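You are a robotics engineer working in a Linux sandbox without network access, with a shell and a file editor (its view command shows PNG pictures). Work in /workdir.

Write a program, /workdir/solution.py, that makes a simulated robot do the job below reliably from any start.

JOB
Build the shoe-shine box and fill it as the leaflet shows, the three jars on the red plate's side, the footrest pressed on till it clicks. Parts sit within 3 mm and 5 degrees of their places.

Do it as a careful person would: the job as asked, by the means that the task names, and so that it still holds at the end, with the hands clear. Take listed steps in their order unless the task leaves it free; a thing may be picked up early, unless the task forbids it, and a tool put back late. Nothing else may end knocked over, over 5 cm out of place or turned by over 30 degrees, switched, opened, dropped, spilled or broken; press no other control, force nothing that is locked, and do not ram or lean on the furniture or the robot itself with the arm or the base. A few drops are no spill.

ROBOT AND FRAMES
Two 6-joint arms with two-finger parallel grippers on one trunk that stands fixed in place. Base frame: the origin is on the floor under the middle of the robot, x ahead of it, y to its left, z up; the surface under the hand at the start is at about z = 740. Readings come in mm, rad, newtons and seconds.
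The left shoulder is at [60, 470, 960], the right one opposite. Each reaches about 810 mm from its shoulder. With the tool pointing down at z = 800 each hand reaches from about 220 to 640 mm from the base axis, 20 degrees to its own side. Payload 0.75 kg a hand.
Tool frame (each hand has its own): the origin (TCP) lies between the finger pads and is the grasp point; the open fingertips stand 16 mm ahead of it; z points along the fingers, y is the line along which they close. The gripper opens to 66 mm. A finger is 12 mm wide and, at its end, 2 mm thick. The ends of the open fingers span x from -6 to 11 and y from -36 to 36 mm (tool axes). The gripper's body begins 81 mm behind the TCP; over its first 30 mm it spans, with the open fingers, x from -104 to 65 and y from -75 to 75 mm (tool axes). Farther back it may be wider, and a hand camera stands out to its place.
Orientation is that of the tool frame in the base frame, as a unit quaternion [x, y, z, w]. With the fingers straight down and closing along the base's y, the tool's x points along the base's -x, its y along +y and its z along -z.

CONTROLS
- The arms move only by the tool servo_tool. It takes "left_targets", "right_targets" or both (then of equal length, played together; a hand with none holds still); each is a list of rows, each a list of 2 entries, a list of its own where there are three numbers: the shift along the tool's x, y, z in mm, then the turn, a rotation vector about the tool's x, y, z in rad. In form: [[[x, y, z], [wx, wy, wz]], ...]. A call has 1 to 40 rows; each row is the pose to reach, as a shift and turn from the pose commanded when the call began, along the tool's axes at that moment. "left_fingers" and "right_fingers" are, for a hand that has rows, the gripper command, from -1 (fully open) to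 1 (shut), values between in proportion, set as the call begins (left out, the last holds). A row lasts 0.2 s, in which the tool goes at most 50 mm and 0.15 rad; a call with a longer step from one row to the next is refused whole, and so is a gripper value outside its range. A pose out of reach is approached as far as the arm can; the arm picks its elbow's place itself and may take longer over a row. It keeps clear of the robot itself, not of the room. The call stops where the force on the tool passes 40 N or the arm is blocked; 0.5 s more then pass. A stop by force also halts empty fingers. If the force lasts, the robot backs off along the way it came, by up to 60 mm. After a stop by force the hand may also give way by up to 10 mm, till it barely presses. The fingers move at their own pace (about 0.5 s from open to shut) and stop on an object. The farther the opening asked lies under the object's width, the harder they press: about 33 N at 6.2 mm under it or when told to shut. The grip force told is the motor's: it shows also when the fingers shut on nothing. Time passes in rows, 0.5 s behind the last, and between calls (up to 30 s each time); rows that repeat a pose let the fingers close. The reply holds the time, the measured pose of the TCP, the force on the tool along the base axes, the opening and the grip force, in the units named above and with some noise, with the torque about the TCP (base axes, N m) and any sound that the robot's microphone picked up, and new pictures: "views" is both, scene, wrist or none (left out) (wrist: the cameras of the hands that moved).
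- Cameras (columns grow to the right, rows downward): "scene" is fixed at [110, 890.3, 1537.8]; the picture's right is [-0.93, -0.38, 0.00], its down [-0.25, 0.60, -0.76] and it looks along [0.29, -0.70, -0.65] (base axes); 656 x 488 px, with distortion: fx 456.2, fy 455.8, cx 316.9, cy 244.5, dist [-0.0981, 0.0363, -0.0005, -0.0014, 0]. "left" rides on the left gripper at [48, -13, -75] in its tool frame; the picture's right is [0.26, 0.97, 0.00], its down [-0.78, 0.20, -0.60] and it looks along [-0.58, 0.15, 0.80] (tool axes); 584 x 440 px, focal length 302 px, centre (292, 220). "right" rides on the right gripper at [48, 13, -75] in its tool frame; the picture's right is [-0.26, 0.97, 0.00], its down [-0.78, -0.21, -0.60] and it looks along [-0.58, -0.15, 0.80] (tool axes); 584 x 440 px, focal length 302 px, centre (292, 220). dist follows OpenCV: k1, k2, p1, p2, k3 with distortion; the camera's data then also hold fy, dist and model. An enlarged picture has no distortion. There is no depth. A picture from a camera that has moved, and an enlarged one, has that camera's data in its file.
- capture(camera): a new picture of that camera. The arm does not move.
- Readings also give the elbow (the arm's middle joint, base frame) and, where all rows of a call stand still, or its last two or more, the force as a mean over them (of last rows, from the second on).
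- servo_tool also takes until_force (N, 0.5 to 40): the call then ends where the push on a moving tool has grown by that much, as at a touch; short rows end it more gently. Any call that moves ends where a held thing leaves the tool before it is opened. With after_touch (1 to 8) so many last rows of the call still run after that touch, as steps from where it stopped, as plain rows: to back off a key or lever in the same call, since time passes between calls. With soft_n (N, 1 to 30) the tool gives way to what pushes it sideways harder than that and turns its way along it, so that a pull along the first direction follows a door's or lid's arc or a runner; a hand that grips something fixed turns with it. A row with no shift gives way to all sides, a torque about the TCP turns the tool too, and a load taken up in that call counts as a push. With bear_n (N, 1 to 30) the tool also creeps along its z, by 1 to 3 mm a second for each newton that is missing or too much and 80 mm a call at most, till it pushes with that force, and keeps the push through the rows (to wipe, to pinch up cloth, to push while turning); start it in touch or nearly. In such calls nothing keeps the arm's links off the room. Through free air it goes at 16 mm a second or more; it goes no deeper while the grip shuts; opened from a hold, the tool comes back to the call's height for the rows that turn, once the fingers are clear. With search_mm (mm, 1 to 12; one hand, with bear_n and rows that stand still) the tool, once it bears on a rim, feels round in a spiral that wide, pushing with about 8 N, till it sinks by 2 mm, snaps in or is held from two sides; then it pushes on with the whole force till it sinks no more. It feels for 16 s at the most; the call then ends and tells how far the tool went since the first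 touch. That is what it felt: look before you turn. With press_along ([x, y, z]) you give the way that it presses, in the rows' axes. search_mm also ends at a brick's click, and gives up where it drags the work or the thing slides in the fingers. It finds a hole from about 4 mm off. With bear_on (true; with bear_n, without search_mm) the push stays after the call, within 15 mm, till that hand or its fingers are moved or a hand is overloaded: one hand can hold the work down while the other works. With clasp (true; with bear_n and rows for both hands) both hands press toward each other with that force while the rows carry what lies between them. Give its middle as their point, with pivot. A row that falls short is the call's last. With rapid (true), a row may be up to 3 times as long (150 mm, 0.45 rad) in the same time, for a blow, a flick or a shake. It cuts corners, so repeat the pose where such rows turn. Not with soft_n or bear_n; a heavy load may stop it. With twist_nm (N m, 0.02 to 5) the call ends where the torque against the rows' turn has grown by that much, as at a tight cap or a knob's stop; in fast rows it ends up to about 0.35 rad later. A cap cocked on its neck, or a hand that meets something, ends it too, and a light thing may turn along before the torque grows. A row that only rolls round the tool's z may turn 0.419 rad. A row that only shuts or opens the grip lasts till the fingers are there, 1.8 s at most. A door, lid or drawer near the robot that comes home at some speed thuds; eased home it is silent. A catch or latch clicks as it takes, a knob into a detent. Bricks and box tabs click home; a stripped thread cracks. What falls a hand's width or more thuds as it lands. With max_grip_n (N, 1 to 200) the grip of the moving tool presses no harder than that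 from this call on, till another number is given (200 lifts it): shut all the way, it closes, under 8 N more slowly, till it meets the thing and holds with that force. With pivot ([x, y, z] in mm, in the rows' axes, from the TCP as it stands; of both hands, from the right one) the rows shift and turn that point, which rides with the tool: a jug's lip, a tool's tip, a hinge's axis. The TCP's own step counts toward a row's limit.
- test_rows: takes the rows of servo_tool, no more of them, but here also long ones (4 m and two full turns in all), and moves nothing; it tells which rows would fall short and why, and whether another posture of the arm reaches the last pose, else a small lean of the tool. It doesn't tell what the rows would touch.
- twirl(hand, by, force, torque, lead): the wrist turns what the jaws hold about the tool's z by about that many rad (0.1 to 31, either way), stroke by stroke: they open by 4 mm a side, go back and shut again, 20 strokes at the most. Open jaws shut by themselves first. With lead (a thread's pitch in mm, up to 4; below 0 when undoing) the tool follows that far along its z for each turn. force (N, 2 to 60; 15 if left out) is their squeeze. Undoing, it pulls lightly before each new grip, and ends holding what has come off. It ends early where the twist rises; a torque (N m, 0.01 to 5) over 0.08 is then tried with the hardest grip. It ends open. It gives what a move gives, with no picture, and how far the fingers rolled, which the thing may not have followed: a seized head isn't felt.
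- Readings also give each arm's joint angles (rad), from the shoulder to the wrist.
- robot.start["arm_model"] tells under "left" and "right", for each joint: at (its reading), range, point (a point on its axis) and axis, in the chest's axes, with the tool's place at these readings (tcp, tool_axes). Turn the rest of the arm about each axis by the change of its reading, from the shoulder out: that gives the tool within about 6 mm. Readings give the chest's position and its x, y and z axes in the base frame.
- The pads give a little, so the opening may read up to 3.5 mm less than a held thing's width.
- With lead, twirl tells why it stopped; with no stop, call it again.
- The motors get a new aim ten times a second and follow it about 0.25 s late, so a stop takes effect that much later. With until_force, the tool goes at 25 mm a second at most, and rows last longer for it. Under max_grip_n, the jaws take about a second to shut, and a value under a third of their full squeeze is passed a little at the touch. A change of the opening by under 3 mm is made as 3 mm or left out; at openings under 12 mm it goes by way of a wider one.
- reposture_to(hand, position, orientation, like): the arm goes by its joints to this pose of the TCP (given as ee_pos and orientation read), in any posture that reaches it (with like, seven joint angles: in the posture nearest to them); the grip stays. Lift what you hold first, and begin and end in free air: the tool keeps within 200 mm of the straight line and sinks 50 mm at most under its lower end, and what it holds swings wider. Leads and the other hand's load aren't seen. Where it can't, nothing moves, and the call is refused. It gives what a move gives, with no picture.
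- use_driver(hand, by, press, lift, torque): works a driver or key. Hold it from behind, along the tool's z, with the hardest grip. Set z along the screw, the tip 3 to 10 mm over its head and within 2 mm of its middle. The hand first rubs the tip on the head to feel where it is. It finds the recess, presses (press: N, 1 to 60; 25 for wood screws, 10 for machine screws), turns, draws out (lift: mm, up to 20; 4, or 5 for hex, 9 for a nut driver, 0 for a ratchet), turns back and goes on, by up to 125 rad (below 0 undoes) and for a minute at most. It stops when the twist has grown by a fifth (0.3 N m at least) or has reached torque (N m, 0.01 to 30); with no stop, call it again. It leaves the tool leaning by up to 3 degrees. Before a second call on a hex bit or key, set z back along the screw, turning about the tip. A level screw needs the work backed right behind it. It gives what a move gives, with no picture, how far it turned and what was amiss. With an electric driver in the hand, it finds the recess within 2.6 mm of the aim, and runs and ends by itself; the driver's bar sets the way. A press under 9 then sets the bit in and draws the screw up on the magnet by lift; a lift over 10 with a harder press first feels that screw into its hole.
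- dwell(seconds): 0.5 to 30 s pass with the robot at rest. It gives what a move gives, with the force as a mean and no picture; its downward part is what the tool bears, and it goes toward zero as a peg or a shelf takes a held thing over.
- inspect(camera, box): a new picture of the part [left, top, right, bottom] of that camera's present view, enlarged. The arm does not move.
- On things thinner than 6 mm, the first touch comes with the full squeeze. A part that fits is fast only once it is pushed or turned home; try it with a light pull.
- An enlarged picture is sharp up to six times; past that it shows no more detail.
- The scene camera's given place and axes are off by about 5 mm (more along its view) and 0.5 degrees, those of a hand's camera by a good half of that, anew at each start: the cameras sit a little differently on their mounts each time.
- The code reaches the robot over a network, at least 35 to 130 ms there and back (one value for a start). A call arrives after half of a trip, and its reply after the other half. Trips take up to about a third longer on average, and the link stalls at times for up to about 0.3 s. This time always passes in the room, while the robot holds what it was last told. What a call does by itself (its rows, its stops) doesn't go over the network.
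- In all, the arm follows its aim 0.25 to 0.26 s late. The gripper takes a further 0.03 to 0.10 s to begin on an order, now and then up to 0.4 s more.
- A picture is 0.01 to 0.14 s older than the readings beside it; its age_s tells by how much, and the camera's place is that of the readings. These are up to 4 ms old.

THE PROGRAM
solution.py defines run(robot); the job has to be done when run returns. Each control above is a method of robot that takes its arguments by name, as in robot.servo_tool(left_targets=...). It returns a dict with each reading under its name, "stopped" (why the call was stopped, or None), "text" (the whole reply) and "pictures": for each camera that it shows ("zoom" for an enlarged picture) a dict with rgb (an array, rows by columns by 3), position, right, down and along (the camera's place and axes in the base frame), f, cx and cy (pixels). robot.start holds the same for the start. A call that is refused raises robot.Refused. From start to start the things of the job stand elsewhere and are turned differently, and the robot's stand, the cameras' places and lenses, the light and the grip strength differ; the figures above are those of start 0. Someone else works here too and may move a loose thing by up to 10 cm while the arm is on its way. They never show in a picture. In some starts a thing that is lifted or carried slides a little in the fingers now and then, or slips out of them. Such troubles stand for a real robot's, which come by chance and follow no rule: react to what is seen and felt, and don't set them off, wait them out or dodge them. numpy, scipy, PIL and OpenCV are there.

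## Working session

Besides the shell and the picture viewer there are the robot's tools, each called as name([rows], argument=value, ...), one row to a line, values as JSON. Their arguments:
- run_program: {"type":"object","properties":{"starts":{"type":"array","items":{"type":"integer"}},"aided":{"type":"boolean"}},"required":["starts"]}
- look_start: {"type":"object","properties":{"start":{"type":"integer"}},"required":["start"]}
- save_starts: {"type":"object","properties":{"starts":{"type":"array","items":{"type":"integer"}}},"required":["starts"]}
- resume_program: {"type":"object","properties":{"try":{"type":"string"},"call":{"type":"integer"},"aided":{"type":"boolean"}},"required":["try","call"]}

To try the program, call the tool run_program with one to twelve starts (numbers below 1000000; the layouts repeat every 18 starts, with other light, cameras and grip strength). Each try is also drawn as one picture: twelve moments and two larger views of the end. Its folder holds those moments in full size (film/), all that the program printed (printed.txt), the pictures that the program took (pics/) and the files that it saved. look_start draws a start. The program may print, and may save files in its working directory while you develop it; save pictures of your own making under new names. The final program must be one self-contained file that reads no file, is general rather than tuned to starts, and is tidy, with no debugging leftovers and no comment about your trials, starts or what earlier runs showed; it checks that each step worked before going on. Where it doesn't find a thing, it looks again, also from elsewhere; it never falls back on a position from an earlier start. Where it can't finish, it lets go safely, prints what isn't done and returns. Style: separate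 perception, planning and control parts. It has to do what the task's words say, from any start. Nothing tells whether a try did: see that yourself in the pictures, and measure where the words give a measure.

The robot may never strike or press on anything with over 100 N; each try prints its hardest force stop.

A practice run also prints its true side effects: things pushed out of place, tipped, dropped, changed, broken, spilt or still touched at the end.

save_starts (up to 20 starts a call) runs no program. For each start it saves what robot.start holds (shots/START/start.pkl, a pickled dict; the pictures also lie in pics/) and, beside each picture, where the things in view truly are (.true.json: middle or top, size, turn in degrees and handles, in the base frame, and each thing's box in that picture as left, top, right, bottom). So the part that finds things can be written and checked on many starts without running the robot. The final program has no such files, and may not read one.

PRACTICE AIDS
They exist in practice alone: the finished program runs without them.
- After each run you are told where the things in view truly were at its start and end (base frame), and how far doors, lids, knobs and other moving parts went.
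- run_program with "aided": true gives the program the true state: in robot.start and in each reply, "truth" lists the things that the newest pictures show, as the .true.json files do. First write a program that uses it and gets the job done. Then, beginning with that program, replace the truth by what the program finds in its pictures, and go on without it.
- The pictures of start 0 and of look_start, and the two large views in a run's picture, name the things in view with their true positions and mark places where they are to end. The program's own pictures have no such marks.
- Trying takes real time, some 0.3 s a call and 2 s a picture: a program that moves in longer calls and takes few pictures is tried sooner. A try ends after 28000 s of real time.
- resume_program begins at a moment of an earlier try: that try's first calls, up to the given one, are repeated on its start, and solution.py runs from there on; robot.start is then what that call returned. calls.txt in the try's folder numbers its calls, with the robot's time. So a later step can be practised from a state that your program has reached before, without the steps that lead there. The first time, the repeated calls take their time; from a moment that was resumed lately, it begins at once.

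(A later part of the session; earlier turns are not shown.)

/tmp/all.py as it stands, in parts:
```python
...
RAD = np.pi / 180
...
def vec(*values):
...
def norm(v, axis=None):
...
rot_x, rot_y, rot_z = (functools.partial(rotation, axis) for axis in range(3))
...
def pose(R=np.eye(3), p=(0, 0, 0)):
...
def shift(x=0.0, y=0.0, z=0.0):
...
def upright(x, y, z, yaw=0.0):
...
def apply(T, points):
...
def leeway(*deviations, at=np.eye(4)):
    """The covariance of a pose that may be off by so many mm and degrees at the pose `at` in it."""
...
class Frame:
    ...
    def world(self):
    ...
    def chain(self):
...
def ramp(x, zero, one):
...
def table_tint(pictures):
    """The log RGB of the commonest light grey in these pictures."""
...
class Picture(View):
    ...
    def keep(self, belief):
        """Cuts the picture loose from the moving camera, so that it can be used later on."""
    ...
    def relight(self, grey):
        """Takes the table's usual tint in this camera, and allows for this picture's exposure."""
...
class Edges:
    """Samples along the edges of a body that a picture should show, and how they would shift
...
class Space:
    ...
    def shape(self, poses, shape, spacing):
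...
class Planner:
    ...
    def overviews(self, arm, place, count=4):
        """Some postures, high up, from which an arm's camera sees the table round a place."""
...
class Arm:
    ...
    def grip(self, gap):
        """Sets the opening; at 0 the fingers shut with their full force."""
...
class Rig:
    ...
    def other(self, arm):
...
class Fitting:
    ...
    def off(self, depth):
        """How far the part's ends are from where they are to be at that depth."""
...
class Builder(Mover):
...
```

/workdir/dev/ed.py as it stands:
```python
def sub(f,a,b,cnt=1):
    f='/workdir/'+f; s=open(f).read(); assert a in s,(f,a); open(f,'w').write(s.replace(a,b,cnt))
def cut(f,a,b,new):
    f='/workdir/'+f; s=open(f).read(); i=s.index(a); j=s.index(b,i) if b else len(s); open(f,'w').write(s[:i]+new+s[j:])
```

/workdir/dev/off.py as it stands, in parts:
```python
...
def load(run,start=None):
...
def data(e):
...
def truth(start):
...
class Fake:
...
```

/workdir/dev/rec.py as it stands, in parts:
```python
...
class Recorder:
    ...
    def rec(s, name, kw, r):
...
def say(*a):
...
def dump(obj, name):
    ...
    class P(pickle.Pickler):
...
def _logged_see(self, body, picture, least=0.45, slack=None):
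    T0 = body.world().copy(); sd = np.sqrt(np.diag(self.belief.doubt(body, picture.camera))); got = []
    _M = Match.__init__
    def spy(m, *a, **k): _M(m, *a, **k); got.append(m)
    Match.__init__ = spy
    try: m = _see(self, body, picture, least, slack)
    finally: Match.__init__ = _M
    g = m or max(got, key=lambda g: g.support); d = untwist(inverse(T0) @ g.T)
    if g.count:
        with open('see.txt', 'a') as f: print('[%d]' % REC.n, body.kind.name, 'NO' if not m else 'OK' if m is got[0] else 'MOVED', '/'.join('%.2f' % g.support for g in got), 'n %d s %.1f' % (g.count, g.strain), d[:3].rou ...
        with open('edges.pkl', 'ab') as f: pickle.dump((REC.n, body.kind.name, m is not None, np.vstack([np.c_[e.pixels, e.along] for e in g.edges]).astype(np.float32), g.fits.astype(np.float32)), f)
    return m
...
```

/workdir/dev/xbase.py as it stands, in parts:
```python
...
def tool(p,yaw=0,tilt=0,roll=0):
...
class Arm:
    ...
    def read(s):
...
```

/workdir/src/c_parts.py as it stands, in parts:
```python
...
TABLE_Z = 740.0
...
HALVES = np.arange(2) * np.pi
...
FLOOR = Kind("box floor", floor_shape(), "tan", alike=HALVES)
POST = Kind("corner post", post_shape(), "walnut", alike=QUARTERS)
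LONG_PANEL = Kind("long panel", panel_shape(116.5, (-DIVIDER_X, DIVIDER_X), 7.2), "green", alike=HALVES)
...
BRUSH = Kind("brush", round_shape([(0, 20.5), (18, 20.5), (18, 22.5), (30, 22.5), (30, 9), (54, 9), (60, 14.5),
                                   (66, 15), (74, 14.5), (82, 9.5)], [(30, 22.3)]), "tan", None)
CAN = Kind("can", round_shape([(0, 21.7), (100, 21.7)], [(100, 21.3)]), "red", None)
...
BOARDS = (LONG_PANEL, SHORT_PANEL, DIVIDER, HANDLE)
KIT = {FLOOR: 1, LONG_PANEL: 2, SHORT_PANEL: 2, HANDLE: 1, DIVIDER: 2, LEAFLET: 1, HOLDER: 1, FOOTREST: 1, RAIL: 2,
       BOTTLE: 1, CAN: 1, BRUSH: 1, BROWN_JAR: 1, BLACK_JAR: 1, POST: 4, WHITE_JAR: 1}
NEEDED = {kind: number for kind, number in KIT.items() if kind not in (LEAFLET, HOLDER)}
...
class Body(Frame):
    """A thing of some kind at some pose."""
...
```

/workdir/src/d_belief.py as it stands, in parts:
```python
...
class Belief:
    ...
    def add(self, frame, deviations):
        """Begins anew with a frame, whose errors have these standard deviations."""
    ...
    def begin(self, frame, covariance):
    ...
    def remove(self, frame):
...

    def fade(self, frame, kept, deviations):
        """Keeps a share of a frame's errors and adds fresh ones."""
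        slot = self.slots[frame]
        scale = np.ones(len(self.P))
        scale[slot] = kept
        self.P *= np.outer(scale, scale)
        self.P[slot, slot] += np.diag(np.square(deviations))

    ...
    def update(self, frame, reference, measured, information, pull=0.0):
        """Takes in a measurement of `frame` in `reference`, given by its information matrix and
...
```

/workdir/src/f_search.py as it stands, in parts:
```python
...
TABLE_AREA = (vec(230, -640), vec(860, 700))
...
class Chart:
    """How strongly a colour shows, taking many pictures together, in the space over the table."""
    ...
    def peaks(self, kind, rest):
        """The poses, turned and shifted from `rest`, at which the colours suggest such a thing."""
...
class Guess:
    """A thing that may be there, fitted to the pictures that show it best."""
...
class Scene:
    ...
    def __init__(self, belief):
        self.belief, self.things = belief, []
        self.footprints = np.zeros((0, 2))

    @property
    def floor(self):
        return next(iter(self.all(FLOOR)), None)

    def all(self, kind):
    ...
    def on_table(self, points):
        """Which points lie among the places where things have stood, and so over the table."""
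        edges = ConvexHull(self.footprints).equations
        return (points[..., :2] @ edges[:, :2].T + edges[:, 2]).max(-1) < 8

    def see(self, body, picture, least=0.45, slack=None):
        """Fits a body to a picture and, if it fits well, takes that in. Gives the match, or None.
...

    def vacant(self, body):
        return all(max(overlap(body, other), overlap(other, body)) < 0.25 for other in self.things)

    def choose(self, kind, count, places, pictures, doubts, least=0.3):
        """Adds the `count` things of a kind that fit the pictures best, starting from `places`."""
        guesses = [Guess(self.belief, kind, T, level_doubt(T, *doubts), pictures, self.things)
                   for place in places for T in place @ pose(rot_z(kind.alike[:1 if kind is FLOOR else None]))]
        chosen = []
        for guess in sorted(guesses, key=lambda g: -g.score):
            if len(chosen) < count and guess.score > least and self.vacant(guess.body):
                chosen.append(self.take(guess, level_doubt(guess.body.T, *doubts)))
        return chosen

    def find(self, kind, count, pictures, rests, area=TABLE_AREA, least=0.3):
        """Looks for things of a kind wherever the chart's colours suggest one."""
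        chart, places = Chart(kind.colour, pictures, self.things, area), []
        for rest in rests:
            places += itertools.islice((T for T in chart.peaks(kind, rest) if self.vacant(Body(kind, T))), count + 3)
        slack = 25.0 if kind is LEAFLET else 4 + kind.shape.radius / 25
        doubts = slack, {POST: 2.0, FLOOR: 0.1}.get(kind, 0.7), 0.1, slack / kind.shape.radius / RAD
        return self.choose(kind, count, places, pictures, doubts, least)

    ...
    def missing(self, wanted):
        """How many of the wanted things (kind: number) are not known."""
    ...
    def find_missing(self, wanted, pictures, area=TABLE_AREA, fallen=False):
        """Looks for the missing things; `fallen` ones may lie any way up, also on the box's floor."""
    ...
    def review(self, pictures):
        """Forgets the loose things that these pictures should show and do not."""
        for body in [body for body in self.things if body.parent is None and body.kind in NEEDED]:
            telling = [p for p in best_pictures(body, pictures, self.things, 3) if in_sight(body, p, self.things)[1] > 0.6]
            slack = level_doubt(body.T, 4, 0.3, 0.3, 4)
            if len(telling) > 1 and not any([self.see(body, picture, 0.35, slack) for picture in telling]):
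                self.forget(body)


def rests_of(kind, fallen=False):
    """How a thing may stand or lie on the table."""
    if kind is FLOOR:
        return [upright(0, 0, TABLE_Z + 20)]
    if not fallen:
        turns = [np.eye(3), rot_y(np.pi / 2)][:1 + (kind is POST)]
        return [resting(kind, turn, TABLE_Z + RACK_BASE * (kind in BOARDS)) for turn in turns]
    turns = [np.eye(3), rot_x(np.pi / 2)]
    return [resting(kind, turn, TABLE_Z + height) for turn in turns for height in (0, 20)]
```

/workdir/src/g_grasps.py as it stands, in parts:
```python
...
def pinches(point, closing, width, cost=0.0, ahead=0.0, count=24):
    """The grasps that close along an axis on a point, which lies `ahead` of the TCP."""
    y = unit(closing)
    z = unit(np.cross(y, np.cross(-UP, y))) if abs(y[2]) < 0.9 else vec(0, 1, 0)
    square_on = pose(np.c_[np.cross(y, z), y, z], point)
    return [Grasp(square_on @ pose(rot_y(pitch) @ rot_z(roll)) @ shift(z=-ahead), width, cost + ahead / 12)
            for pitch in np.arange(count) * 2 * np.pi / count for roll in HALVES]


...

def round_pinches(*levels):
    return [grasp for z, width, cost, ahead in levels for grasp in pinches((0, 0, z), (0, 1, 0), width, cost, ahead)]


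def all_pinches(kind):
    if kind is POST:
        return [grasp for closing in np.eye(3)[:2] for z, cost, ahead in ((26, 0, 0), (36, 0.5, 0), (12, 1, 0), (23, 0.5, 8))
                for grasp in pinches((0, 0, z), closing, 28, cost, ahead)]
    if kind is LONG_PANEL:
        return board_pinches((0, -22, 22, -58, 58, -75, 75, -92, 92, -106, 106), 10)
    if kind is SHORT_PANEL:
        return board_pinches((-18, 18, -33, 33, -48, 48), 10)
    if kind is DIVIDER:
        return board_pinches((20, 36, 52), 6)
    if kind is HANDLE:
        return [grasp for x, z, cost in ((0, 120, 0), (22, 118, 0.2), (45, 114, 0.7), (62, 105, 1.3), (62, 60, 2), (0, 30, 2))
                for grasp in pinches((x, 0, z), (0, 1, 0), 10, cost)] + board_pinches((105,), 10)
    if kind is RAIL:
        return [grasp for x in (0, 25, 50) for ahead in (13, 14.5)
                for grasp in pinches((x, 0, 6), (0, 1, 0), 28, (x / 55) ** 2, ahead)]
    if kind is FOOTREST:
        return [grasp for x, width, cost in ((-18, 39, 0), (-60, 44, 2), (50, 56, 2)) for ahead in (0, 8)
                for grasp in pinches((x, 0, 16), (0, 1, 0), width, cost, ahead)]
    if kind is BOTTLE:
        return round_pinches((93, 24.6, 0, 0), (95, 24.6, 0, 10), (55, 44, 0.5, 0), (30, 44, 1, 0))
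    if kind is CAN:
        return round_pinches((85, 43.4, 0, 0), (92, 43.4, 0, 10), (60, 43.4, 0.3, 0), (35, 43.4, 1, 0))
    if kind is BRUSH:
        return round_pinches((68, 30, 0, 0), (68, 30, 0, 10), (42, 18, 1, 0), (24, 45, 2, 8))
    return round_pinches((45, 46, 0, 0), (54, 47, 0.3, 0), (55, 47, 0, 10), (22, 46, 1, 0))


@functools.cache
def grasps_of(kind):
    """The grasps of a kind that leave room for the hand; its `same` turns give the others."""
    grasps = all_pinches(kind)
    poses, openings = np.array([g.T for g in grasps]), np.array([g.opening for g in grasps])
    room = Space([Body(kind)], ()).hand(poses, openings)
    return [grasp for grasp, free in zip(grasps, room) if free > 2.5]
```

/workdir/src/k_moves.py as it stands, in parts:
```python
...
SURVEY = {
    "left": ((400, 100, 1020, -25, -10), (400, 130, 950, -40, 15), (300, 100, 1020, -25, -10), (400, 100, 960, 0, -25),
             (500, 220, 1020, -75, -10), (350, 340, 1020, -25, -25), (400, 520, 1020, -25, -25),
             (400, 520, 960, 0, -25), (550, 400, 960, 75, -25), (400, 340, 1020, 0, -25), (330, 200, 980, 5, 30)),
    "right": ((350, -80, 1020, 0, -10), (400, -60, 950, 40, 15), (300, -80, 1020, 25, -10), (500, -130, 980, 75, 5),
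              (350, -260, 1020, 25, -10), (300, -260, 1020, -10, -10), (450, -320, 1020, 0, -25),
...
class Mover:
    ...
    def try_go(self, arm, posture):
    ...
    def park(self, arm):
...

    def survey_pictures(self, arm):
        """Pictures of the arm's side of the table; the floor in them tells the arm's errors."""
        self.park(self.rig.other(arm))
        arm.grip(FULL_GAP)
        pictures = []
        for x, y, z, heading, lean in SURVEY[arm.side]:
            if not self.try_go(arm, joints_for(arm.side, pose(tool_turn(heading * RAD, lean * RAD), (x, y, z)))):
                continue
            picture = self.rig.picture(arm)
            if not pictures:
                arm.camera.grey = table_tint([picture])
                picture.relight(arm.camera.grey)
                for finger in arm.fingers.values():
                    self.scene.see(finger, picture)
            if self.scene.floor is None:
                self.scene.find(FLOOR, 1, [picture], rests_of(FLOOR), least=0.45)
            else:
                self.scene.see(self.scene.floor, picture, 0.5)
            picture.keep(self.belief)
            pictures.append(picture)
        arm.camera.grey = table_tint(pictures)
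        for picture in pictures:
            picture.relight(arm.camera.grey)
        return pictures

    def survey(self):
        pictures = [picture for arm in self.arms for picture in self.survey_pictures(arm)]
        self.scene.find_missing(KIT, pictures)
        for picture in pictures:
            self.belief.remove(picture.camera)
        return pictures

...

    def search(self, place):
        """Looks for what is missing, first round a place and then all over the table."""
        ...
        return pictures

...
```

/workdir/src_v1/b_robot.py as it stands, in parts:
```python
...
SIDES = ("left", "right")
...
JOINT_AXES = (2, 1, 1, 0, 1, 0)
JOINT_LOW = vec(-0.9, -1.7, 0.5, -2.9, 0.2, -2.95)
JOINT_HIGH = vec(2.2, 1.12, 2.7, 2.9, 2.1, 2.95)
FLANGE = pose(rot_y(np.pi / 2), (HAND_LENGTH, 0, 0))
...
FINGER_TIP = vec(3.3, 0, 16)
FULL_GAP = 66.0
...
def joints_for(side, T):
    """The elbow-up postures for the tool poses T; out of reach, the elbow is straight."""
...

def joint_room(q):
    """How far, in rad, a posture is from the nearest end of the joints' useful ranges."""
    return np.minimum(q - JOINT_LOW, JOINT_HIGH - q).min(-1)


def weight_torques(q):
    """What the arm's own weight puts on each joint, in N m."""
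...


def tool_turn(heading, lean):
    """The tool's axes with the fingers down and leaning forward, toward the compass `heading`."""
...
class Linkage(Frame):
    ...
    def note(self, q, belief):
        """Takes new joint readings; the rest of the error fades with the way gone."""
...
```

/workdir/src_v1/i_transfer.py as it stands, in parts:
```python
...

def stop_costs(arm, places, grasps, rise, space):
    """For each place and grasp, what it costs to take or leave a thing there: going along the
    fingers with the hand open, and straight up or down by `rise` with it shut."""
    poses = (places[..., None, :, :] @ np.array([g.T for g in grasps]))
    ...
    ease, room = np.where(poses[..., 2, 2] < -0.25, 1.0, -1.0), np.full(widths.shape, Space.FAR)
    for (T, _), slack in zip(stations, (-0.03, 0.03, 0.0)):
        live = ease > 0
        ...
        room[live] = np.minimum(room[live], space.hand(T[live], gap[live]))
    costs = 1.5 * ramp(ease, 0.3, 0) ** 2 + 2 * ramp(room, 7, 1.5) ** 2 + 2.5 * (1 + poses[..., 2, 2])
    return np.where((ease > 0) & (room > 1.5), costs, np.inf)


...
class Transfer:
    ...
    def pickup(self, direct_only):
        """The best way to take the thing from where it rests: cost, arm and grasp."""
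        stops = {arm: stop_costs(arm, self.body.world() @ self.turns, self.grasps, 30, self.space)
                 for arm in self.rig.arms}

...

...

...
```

```bash
cd /workdir; python3 - <<'E'
exec(open('/workdir/dev/ed.py').read())
sub('src/d_belief.py','''    def fade(self''','''    def save(self):
        return self.P.copy(), {frame: dict(vars(frame)) for frame in self.slots}

    def restore(self, saved):
        self.P = saved[0].copy()
        for frame, state in saved[1].items():
            vars(frame).update(state)

    def fade(self''')
# joint limits
sub('src/b_robot.py','''JOINT_LOW = vec(-0.9, -1.7, 0.5, -2.9, 0.2, -2.95)
JOINT_HIGH = vec(2.2, 1.12, 2.7, 2.9, 2.1, 2.95)''','''JOINT_LOW = vec(-0.9, -1.7, 0.26, -2.9, 0.2, -2.95)
JOINT_HIGH = vec(2.2, 1.208, 2.7, 2.9, 2.1, 2.95)''')
cut('src/b_robot.py','def joint_room','def weight_torques','''def joint_room(q):
    """About how far, in rad, a posture is from the ends of the joints' useful ranges."""
    return np.minimum((q - JOINT_LOW) / (1, 1, 1.8, 1, 1, 1), (JOINT_HIGH - q) / (1, 1.27, 1, 1, 1, 1)).min(-1)


''')
sub('src/i_transfer.py','def stop_costs(arm, places, grasps, rise, space):','def stop_costs(arm, places, grasps, rise, space, reserve=0.08):')
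sub('src/i_transfer.py','''fingers with the hand open, and straight up or down by `rise` with it shut."""''','''fingers with the hand open, and straight up or down by `rise` with it shut. At the place, the
    joints have to keep a `reserve`."""''')
sub('src/i_transfer.py',"(-0.03, 0.03, 0.0)","(-reserve, 0.0, 0.0)")
sub('src/i_transfer.py',"self.grasps, 30, self.space)","self.grasps, 30, self.space, 0.0)")
sub('src/i_transfer.py',"costs = 1.5 * ramp(ease, 0.3, 0) ** 2","costs = 2 * ramp(ease, 0.27, 0) ** 2")
# grasps
sub('src/g_grasps.py',"@ shift(z=-ahead), width, cost + ahead / 12)","@ pose(p=-FINGER_TIP * ahead / 16), width, cost + ahead / 12)")
sub('src/g_grasps.py','''def round_pinches(*levels):
    return [grasp for z, width, cost, ahead in levels for grasp in pinches((0, 0, z), (0, 1, 0), width, cost, ahead)]''','''def round_pinches(*levels):
    return [grasp for z, width, cost, ahead in levels
            for grasp in pinches((0, 0, z), (0, 1, 0), width, cost, ahead, 48 if ahead > 12 else 24)]''')
cut('src/g_grasps.py','''        return [grasp for closing in np.eye(3)[:2]''','''    if kind is LONG_PANEL:''','''        by_pin = [grasp for closing in rot_z(np.arange(8) * np.pi / 8)[:, 0]
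                  for grasp in pinches((0, 0, 54), closing, 9, 2.5, 12.5) if grasp.T[2, 2] < -0.3]
        holds = (24, 0, 0), (36, 0.3, 0), (12, 1, 0), (23, 0.5, 8), (39, 0.5, 12)
        return by_pin + [grasp for closing in np.eye(3)[:2] for z, cost, ahead in holds
                         for grasp in pinches((0, 0, z), closing, 28, cost, ahead)]
''')
cut('src/g_grasps.py','''        return round_pinches((93, 24.6''','''@functools.cache''','''        return round_pinches((93, 24.6, 0, 0), (96, 24.6, 0, 13), (55, 44, 0.5, 0), (30, 44, 1, 0))
    if kind is CAN:
        return round_pinches((85, 43.4, 0, 0), (92, 43.4, 0, 13), (60, 43.4, 0.3, 0), (35, 43.4, 1, 0))
    if kind is BRUSH:
        return round_pinches((68, 30, 0, 6), (68, 30, 0, 13), (71, 29, 1.5, 16), (42, 18, 1, 6), (24, 45, 2, 8))
    return round_pinches((45, 46, 0, 0), (54, 47, 0.3, 0), (55, 47, 0, 13), (22, 46, 1, 0))


''')
sub('src/g_grasps.py',"if free > 2.5]","if free > 1.5]")
# calibration
sub('src/f_search.py','''        self.belief, self.things = belief, []
        self.footprints = np.zeros((0, 2))

    @property
    def floor(self):
        return next(iter(self.all(FLOOR)), None)
''','''        self.belief, self.floor = belief, Body(FLOOR)
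        self.things, self.footprints = [self.floor], np.zeros((0, 2))
        belief.add(self.floor, np.zeros(6))
''')
sub('src/f_search.py','''    def vacant(self''','''    def locate_floor(self, picture):
        """Puts the floor where a picture shows it best, turned about as it was."""
        others = [body for body in self.things if self.floor not in body.chain()]
        places = Chart(FLOOR.colour, [picture], others, TABLE_AREA).peaks(FLOOR, upright(0, 0, TABLE_Z + 20))[:4]
        doubt = leeway(12, 12, 0.1, 0.1, 0.1, 4)
        guesses = [Guess(self.belief, FLOOR, T, doubt, [picture], others) for T in places]
        if guesses:
            T = max(guesses, key=lambda guess: guess.score).body.T
            self.floor.T = min(T @ pose(rot_z(HALVES)), key=lambda turned: norm(turned - self.floor.T))
            self.belief.begin(self.floor, doubt)

    def vacant(self''')
sub('src/f_search.py',"place @ pose(rot_z(kind.alike[:1 if kind is FLOOR else None]))","place @ pose(rot_z(kind.alike))")
sub('src/f_search.py',"{POST: 2.0, FLOOR: 0.1}.get(kind, 0.7)","2.0 if kind is POST else 0.7")
sub('src/f_search.py','''    if kind is FLOOR:
        return [upright(0, 0, TABLE_Z + 20)]
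''','')
sub('src/f_search.py',"if body.parent is None and body.kind in NEEDED]","if body.parent is None and body.kind in NEEDED]")
sub('src/c_parts.py',"KIT = {FLOOR: 1, LONG_PANEL","KIT = {LONG_PANEL")
cut('src/k_moves.py','    def survey_pictures','    def search(','''    def shoot(self, arm, postures):
        """Pictures from those of some postures that the arm gets to, each with its joint readings."""
        if len(postures):
            self.park(self.rig.other(arm))
            arm.grip(FULL_GAP)
        return [(arm.q, self.rig.picture(arm)) for posture in postures if self.try_go(arm, posture)]

    def fit_floor(self, arm, shots, anew):
        """Takes in the floor as it shows in some shots; gives the share of its edges that fit."""
        fitting = expected = 0
        for n, (q, picture) in enumerate(shots):
            arm.tool.note(q, self.belief)
            if anew and n == 0:
                self.scene.locate_floor(picture)
            match = self.scene.see(self.scene.floor, picture, 0.5)
            fitting += match.support * match.count if match else 0
            expected += match.count if match else len(Edges(picture, self.scene.floor, self.scene.things, self.scene.floor))
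        return fitting / (expected + 40)

    def calibrate(self, arm, shots, floor_known=True):
        """Learns an arm's errors from the floor in its shots, and gives their pictures to keep.

        One false match would mislead all later ones, so it begins with different shots till they agree.
        """
        now, before, best = arm.q, self.belief.save(), (0.25, self.belief.save())
        for anew, first in itertools.product((False, True)[not floor_known:], range(min(len(shots), 4))):
            self.belief.restore(before)
            agreement = self.fit_floor(arm, shots[first:] + shots[:first], anew)
            say('calibrate', arm.side, anew, first, '%.2f' % agreement)
            if agreement > best[0] + 0.1 * (anew and floor_known):
                best = agreement, self.belief.save()
            if agreement > 0.6:
                break
        self.belief.restore(best[1])
        for q, picture in shots:
            arm.tool.note(q, self.belief)
            self.scene.see(self.scene.floor, picture, 0.55)
            picture.keep(self.belief)
        arm.tool.note(now, self.belief)
        return [picture for _, picture in shots]

    def survey_shots(self, arm):
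        return self.shoot(arm, [joints_for(arm.side, pose(tool_turn(heading * RAD, lean * RAD), place))
                                for *place, heading, lean in SURVEY[arm.side]])

    def survey(self):
        """Finds the arms' errors and all the things on the table."""
        pictures = []
        for arm in self.arms:
            shots = self.survey_shots(arm)
            arm.camera.grey = table_tint([picture for _, picture in shots])
            for _, picture in shots:
                picture.relight(arm.camera.grey)
            for (_, picture), finger in itertools.product(shots[:2], arm.fingers.values()):
                self.scene.see(finger, picture)
            pictures += self.calibrate(arm, shots, floor_known=bool(pictures))
        self.scene.find_missing(KIT, pictures)
        for picture in pictures:
            self.belief.remove(picture.camera)
        return pictures

    def pictures_round(self, place):
        """Pictures of the table round a place, from different sides."""
        return [picture for arm in self.arms if arm.held is None
                for picture in self.calibrate(arm, self.shoot(arm, self.planner.overviews(arm, place)))]

''')
sub('src/k_moves.py',"for picture in self.survey_pictures(arm)]","for picture in self.calibrate(arm, self.survey_shots(arm))]")
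sub('src/f_search.py','''        edges = ConvexHull(self.footprints).equations''','''        edges = ConvexHull(np.r_[self.footprints, apply(self.floor.T, FLOOR.shape.spots)[:, :2]]).equations''')
E
cat > dev/t6.py <<'E'
exec(open('/workdir/dev/off.py').read())
exec('def checkpoint'+open('/workdir/dev/rec.py').read().split('def checkpoint')[1])
# t6.py RUN:START... replays a logged survey through the present code; saves scenes
import resource
for a in sys.argv[1:]:
    run,start=map(int,a.split(':')); L=load(run,start); os.makedirs('/tmp/t6_%d'%start,exist_ok=True); os.chdir('/tmp/t6_%d'%start); os.system('rm -f *'); t0=time.process_time()
    class R: n=0; t=0
    REC=R; shots={s:[e for e in L.values() if e['call']=='capture' and e['kw']['camera']==s and e['n']<=int(os.environ.get('N',48))] for s in SIDES}
    M=Builder(Fake(L[0]['r']))
    def ss(arm):
        out=[]
        for e in shots[arm.side]:
            M.rig.note(e['state']); out.append((arm.q,Picture(data(e),arm.camera,[*arm.fingers.values(),*M.rig.other(arm).bodies])))
        return out
    M.survey_shots=ss; P=M.survey(); del M.survey_shots; M.rig.robot=REC
    tr=truth(start); err=[]
    for t in tr:
        b=min(M.scene.things,key=lambda b:norm(apply(b.world(),b.shape.middle)[:2]-t['centre'][:2])); d=norm(apply(b.world(),b.shape.middle)[:2]-t['centre'][:2])
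        if d>6 and t['size'][0]<300 and 'rack' not in t['name']: err.append((t['name'],t['centre'][:2],round(d)))
    print(a,{k.name:n for k,n in M.scene.missing(KIT).items()},err,[l.split()[2:] for l in open('say.txt')],'%.0fs %dMB'%(time.process_time()-t0,resource.getrusage(0).ru_maxrss/1e3),flush=True)
    dump(M,'/workdir/runs/scenes/%d_ck0000.pkl'%(start%18)); dump((M,P),'/tmp/survey_%d.pkl'%start)
E
export OMP_NUM_THREADS=1 OPENBLAS_NUM_THREADS=1; (python3 dev/t6.py 20:25 20:22 15:114 & python3 dev/t6.py 20:23 20:26 15:117; wait) 2>&1 | cut -c1-400
```

```text
Traceback (most recent call last):
  File "/workdir/dev/t6.py", line 15, in <module>
    M.survey_shots=ss; P=M.survey(); del M.survey_shots; M.rig.robot=REC
                         ~~~~~~~~^^
  File "/tmp/all.py", line 2125, in survey
    pictures += self.calibrate(arm, shots, floor_known=bool(pictures))
                ~~~~~~~~~~~~~~^^^^^^^^^^^^^^^^^^^^^^^^^^^^^^^^^^^^^^^^
  File "/tmp/all.py", line 2097, in calibrate
    agreement = self.fit_floor(arm, shots[first:] + shots[:first], anew)
  File "/tmp/all.py", line 2084, in fit_floor
    match = self.scene.see(self.scene.floor, picture, 0.5)
  File "<string>", line 14, in _logged_see
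AttributeError: 'Match' object has no attribute 'fits'
20:23 {'bottle': 1, 'corner post': 1} [('corner post', [455.0, -66.0], 118)] [['left', 'True', '0', '0.83'], ['right', 'False', '0', '0.68']] 19s 204MB
20:26 {} [('long green panel', [422.0, 339.0], 6), ('brown cream jar', [692.0, -349.0], 8), ('white cream jar', [569.0, -431.0], 7)] [['left', 'True', '0', '0.83'], ['right', 'False', '0', '0.72']] 19s 290MB
15:117 {} [] [['left', 'True', '0', '0.81'], ['right', 'False', '0', '0.72']] 20s 290MB
```

```bash
cd /workdir; sed -i 's/    if g.count:$/    if hasattr(g,"fits") and g.count:/' dev/rec.py; export OMP_NUM_THREADS=1 OPENBLAS_NUM_THREADS=1; (python3 dev/t6.py 20:25 20:22 15:114 13:100 13:101 13:102 13:103 13:104 & python3 dev/t6.py 13:105 13:106 13:107 13:108 13:109 13:110 13:111; wait) 2>&1 | cut -c1-330; python3 dev/show.py 20 23 0.8 4 $(ls runs/020_start23/p00[0-4]*_right.png | xargs -n1 basename | cut -c4-5 | sed 's/$/r/' | head -11| tr '\n' ' ')
```

```text
13:105 {} [] [['left', 'True', '0', '0.71'], ['right', 'False', '0', '0.66']] 17s 180MB
20:25 {'corner post': 1} [('box floor', [438.0, -13.0], 7), ('long green panel', [402.0, 384.0], 10), ('short green panel', [408.0, 305.0], 9), ('slotted divider', [413.0, 225.0], 9), ('brown rail', [289.0, 130.0], 8), ('long green panel', [405.0, 345.0], 10), ('short green panel', [411.0, 265.0], 9), ('slotted divider', [416.0,
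13:106 {} [('box floor', [509.0, 70.0], 10), ('long green panel', [459.0, 484.0], 7), ('short green panel', [459.0, 404.0], 8), ('slotted divider', [459.0, 324.0], 8), ('long green panel', [459.0, 444.0], 8), ('short green panel', [459.0, 364.0], 8), ('slotted divider', [459.0, 284.0], 8), ('brown rail', [304.0, 110.0], 7), ('ha
20:22 {} [('long green panel', [533.0, 394.0], 6), ('short green panel', [519.0, 315.0], 7), ('slotted divider', [504.0, 237.0], 6), ('long green panel', [526.0, 355.0], 6), ('slotted divider', [497.0, 197.0], 6), ('handle board', [541.0, 433.0], 7)] [['left', 'True', '0', '0.72'], ['right', 'False', '0', '0.79']] 20s 283MB
13:107 {'bottle': 1} [('corner post', [574.0, -108.0], 7)] [['left', 'True', '0', '0.76'], ['right', 'False', '0', '0.79']] 16s 237MB
15:114 {} [('corner post', [444.0, -417.0], 6)] [['left', 'True', '0', '0.79'], ['right', 'False', '0', '0.78']] 20s 283MB
13:108 {'rail': 1} [('brown rail', [282.0, -2.0], 194), ('black cream jar', [704.0, -304.0], 8), ('brown cream jar', [667.0, -149.0], 9)] [['left', 'True', '0', '0.78'], ['right', 'False', '0', '0.59'], ['right', 'False', '1', '0.62']] 16s 237MB
13:100 {'rail': 1} [('brown rail', [274.0, -95.0], 75), ('corner post', [732.0, -473.0], 6), ('brown cream jar', [517.0, -422.0], 6)] [['left', 'True', '0', '0.66'], ['right', 'False', '0', '0.73']] 16s 283MB
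13:109 {'leaflet': 1} [('box floor', [505.0, 80.0], 6), ('long green panel', [512.0, 484.0], 9), ('short green panel', [519.0, 405.0], 8), ('slotted divider', [526.0, 325.0], 8), ('brown rail', [349.0, 306.0], 7), ('long green panel', [515.0, 445.0], 8), ('short green panel', [522.0, 365.0], 7), ('slotted divider', [529.0, 285.0
13:110 {} [] [['left', 'True', '0', '0.80'], ['right', 'False', '0', '0.66']] 16s 245MB
13:101 {'leaflet': 1} [('black cream jar', [607.0, -377.0], 6)] [['left', 'True', '0', '0.83'], ['right', 'False', '0', '0.48'], ['right', 'False', '1', '0.47'], ['right', 'False', '2', '0.48'], ['right', 'False', '3', '0.48'], ['right', 'True', '0', '0.00'], ['right', 'True', '1', '0.00'], ['right', 'True', '2', '0.07'], ['righ
13:111 {'rail': 1} [('brown rail', [279.0, -32.0], 79), ('corner post', [664.0, -217.0], 82)] [['left', 'True', '0', '0.77'], ['right', 'False', '0', '0.72']] 15s 245MB
13:102 {'rail': 1} [('box floor', [484.0, 142.0], 8), ('long green panel', [438.0, 560.0], 7), ('short green panel', [445.0, 480.0], 7), ('slotted divider', [452.0, 401.0], 8), ('brown rail', [278.0, 281.0], 7), ('long green panel', [442.0, 520.0], 7), ('short green panel', [449.0, 440.0], 7), ('slotted divider', [456.0, 361.0],
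13:103 {} [] [['left', 'True', '0', '0.45'], ['left', 'True', '1', '0.79'], ['right', 'False', '0', '0.72']] 17s 283MB
13:104 {} [('box floor', [500.0, 12.0], 7), ('long green panel', [488.0, 421.0], 7), ('short green panel', [488.0, 341.0], 7), ('slotted divider', [488.0, 261.0], 7), ('long green panel', [488.0, 381.0], 7), ('short green panel', [488.0, 301.0], 7), ('slotted divider', [488.0, 221.0], 6), ('handle board', [488.0, 461.0], 8), ('c
```

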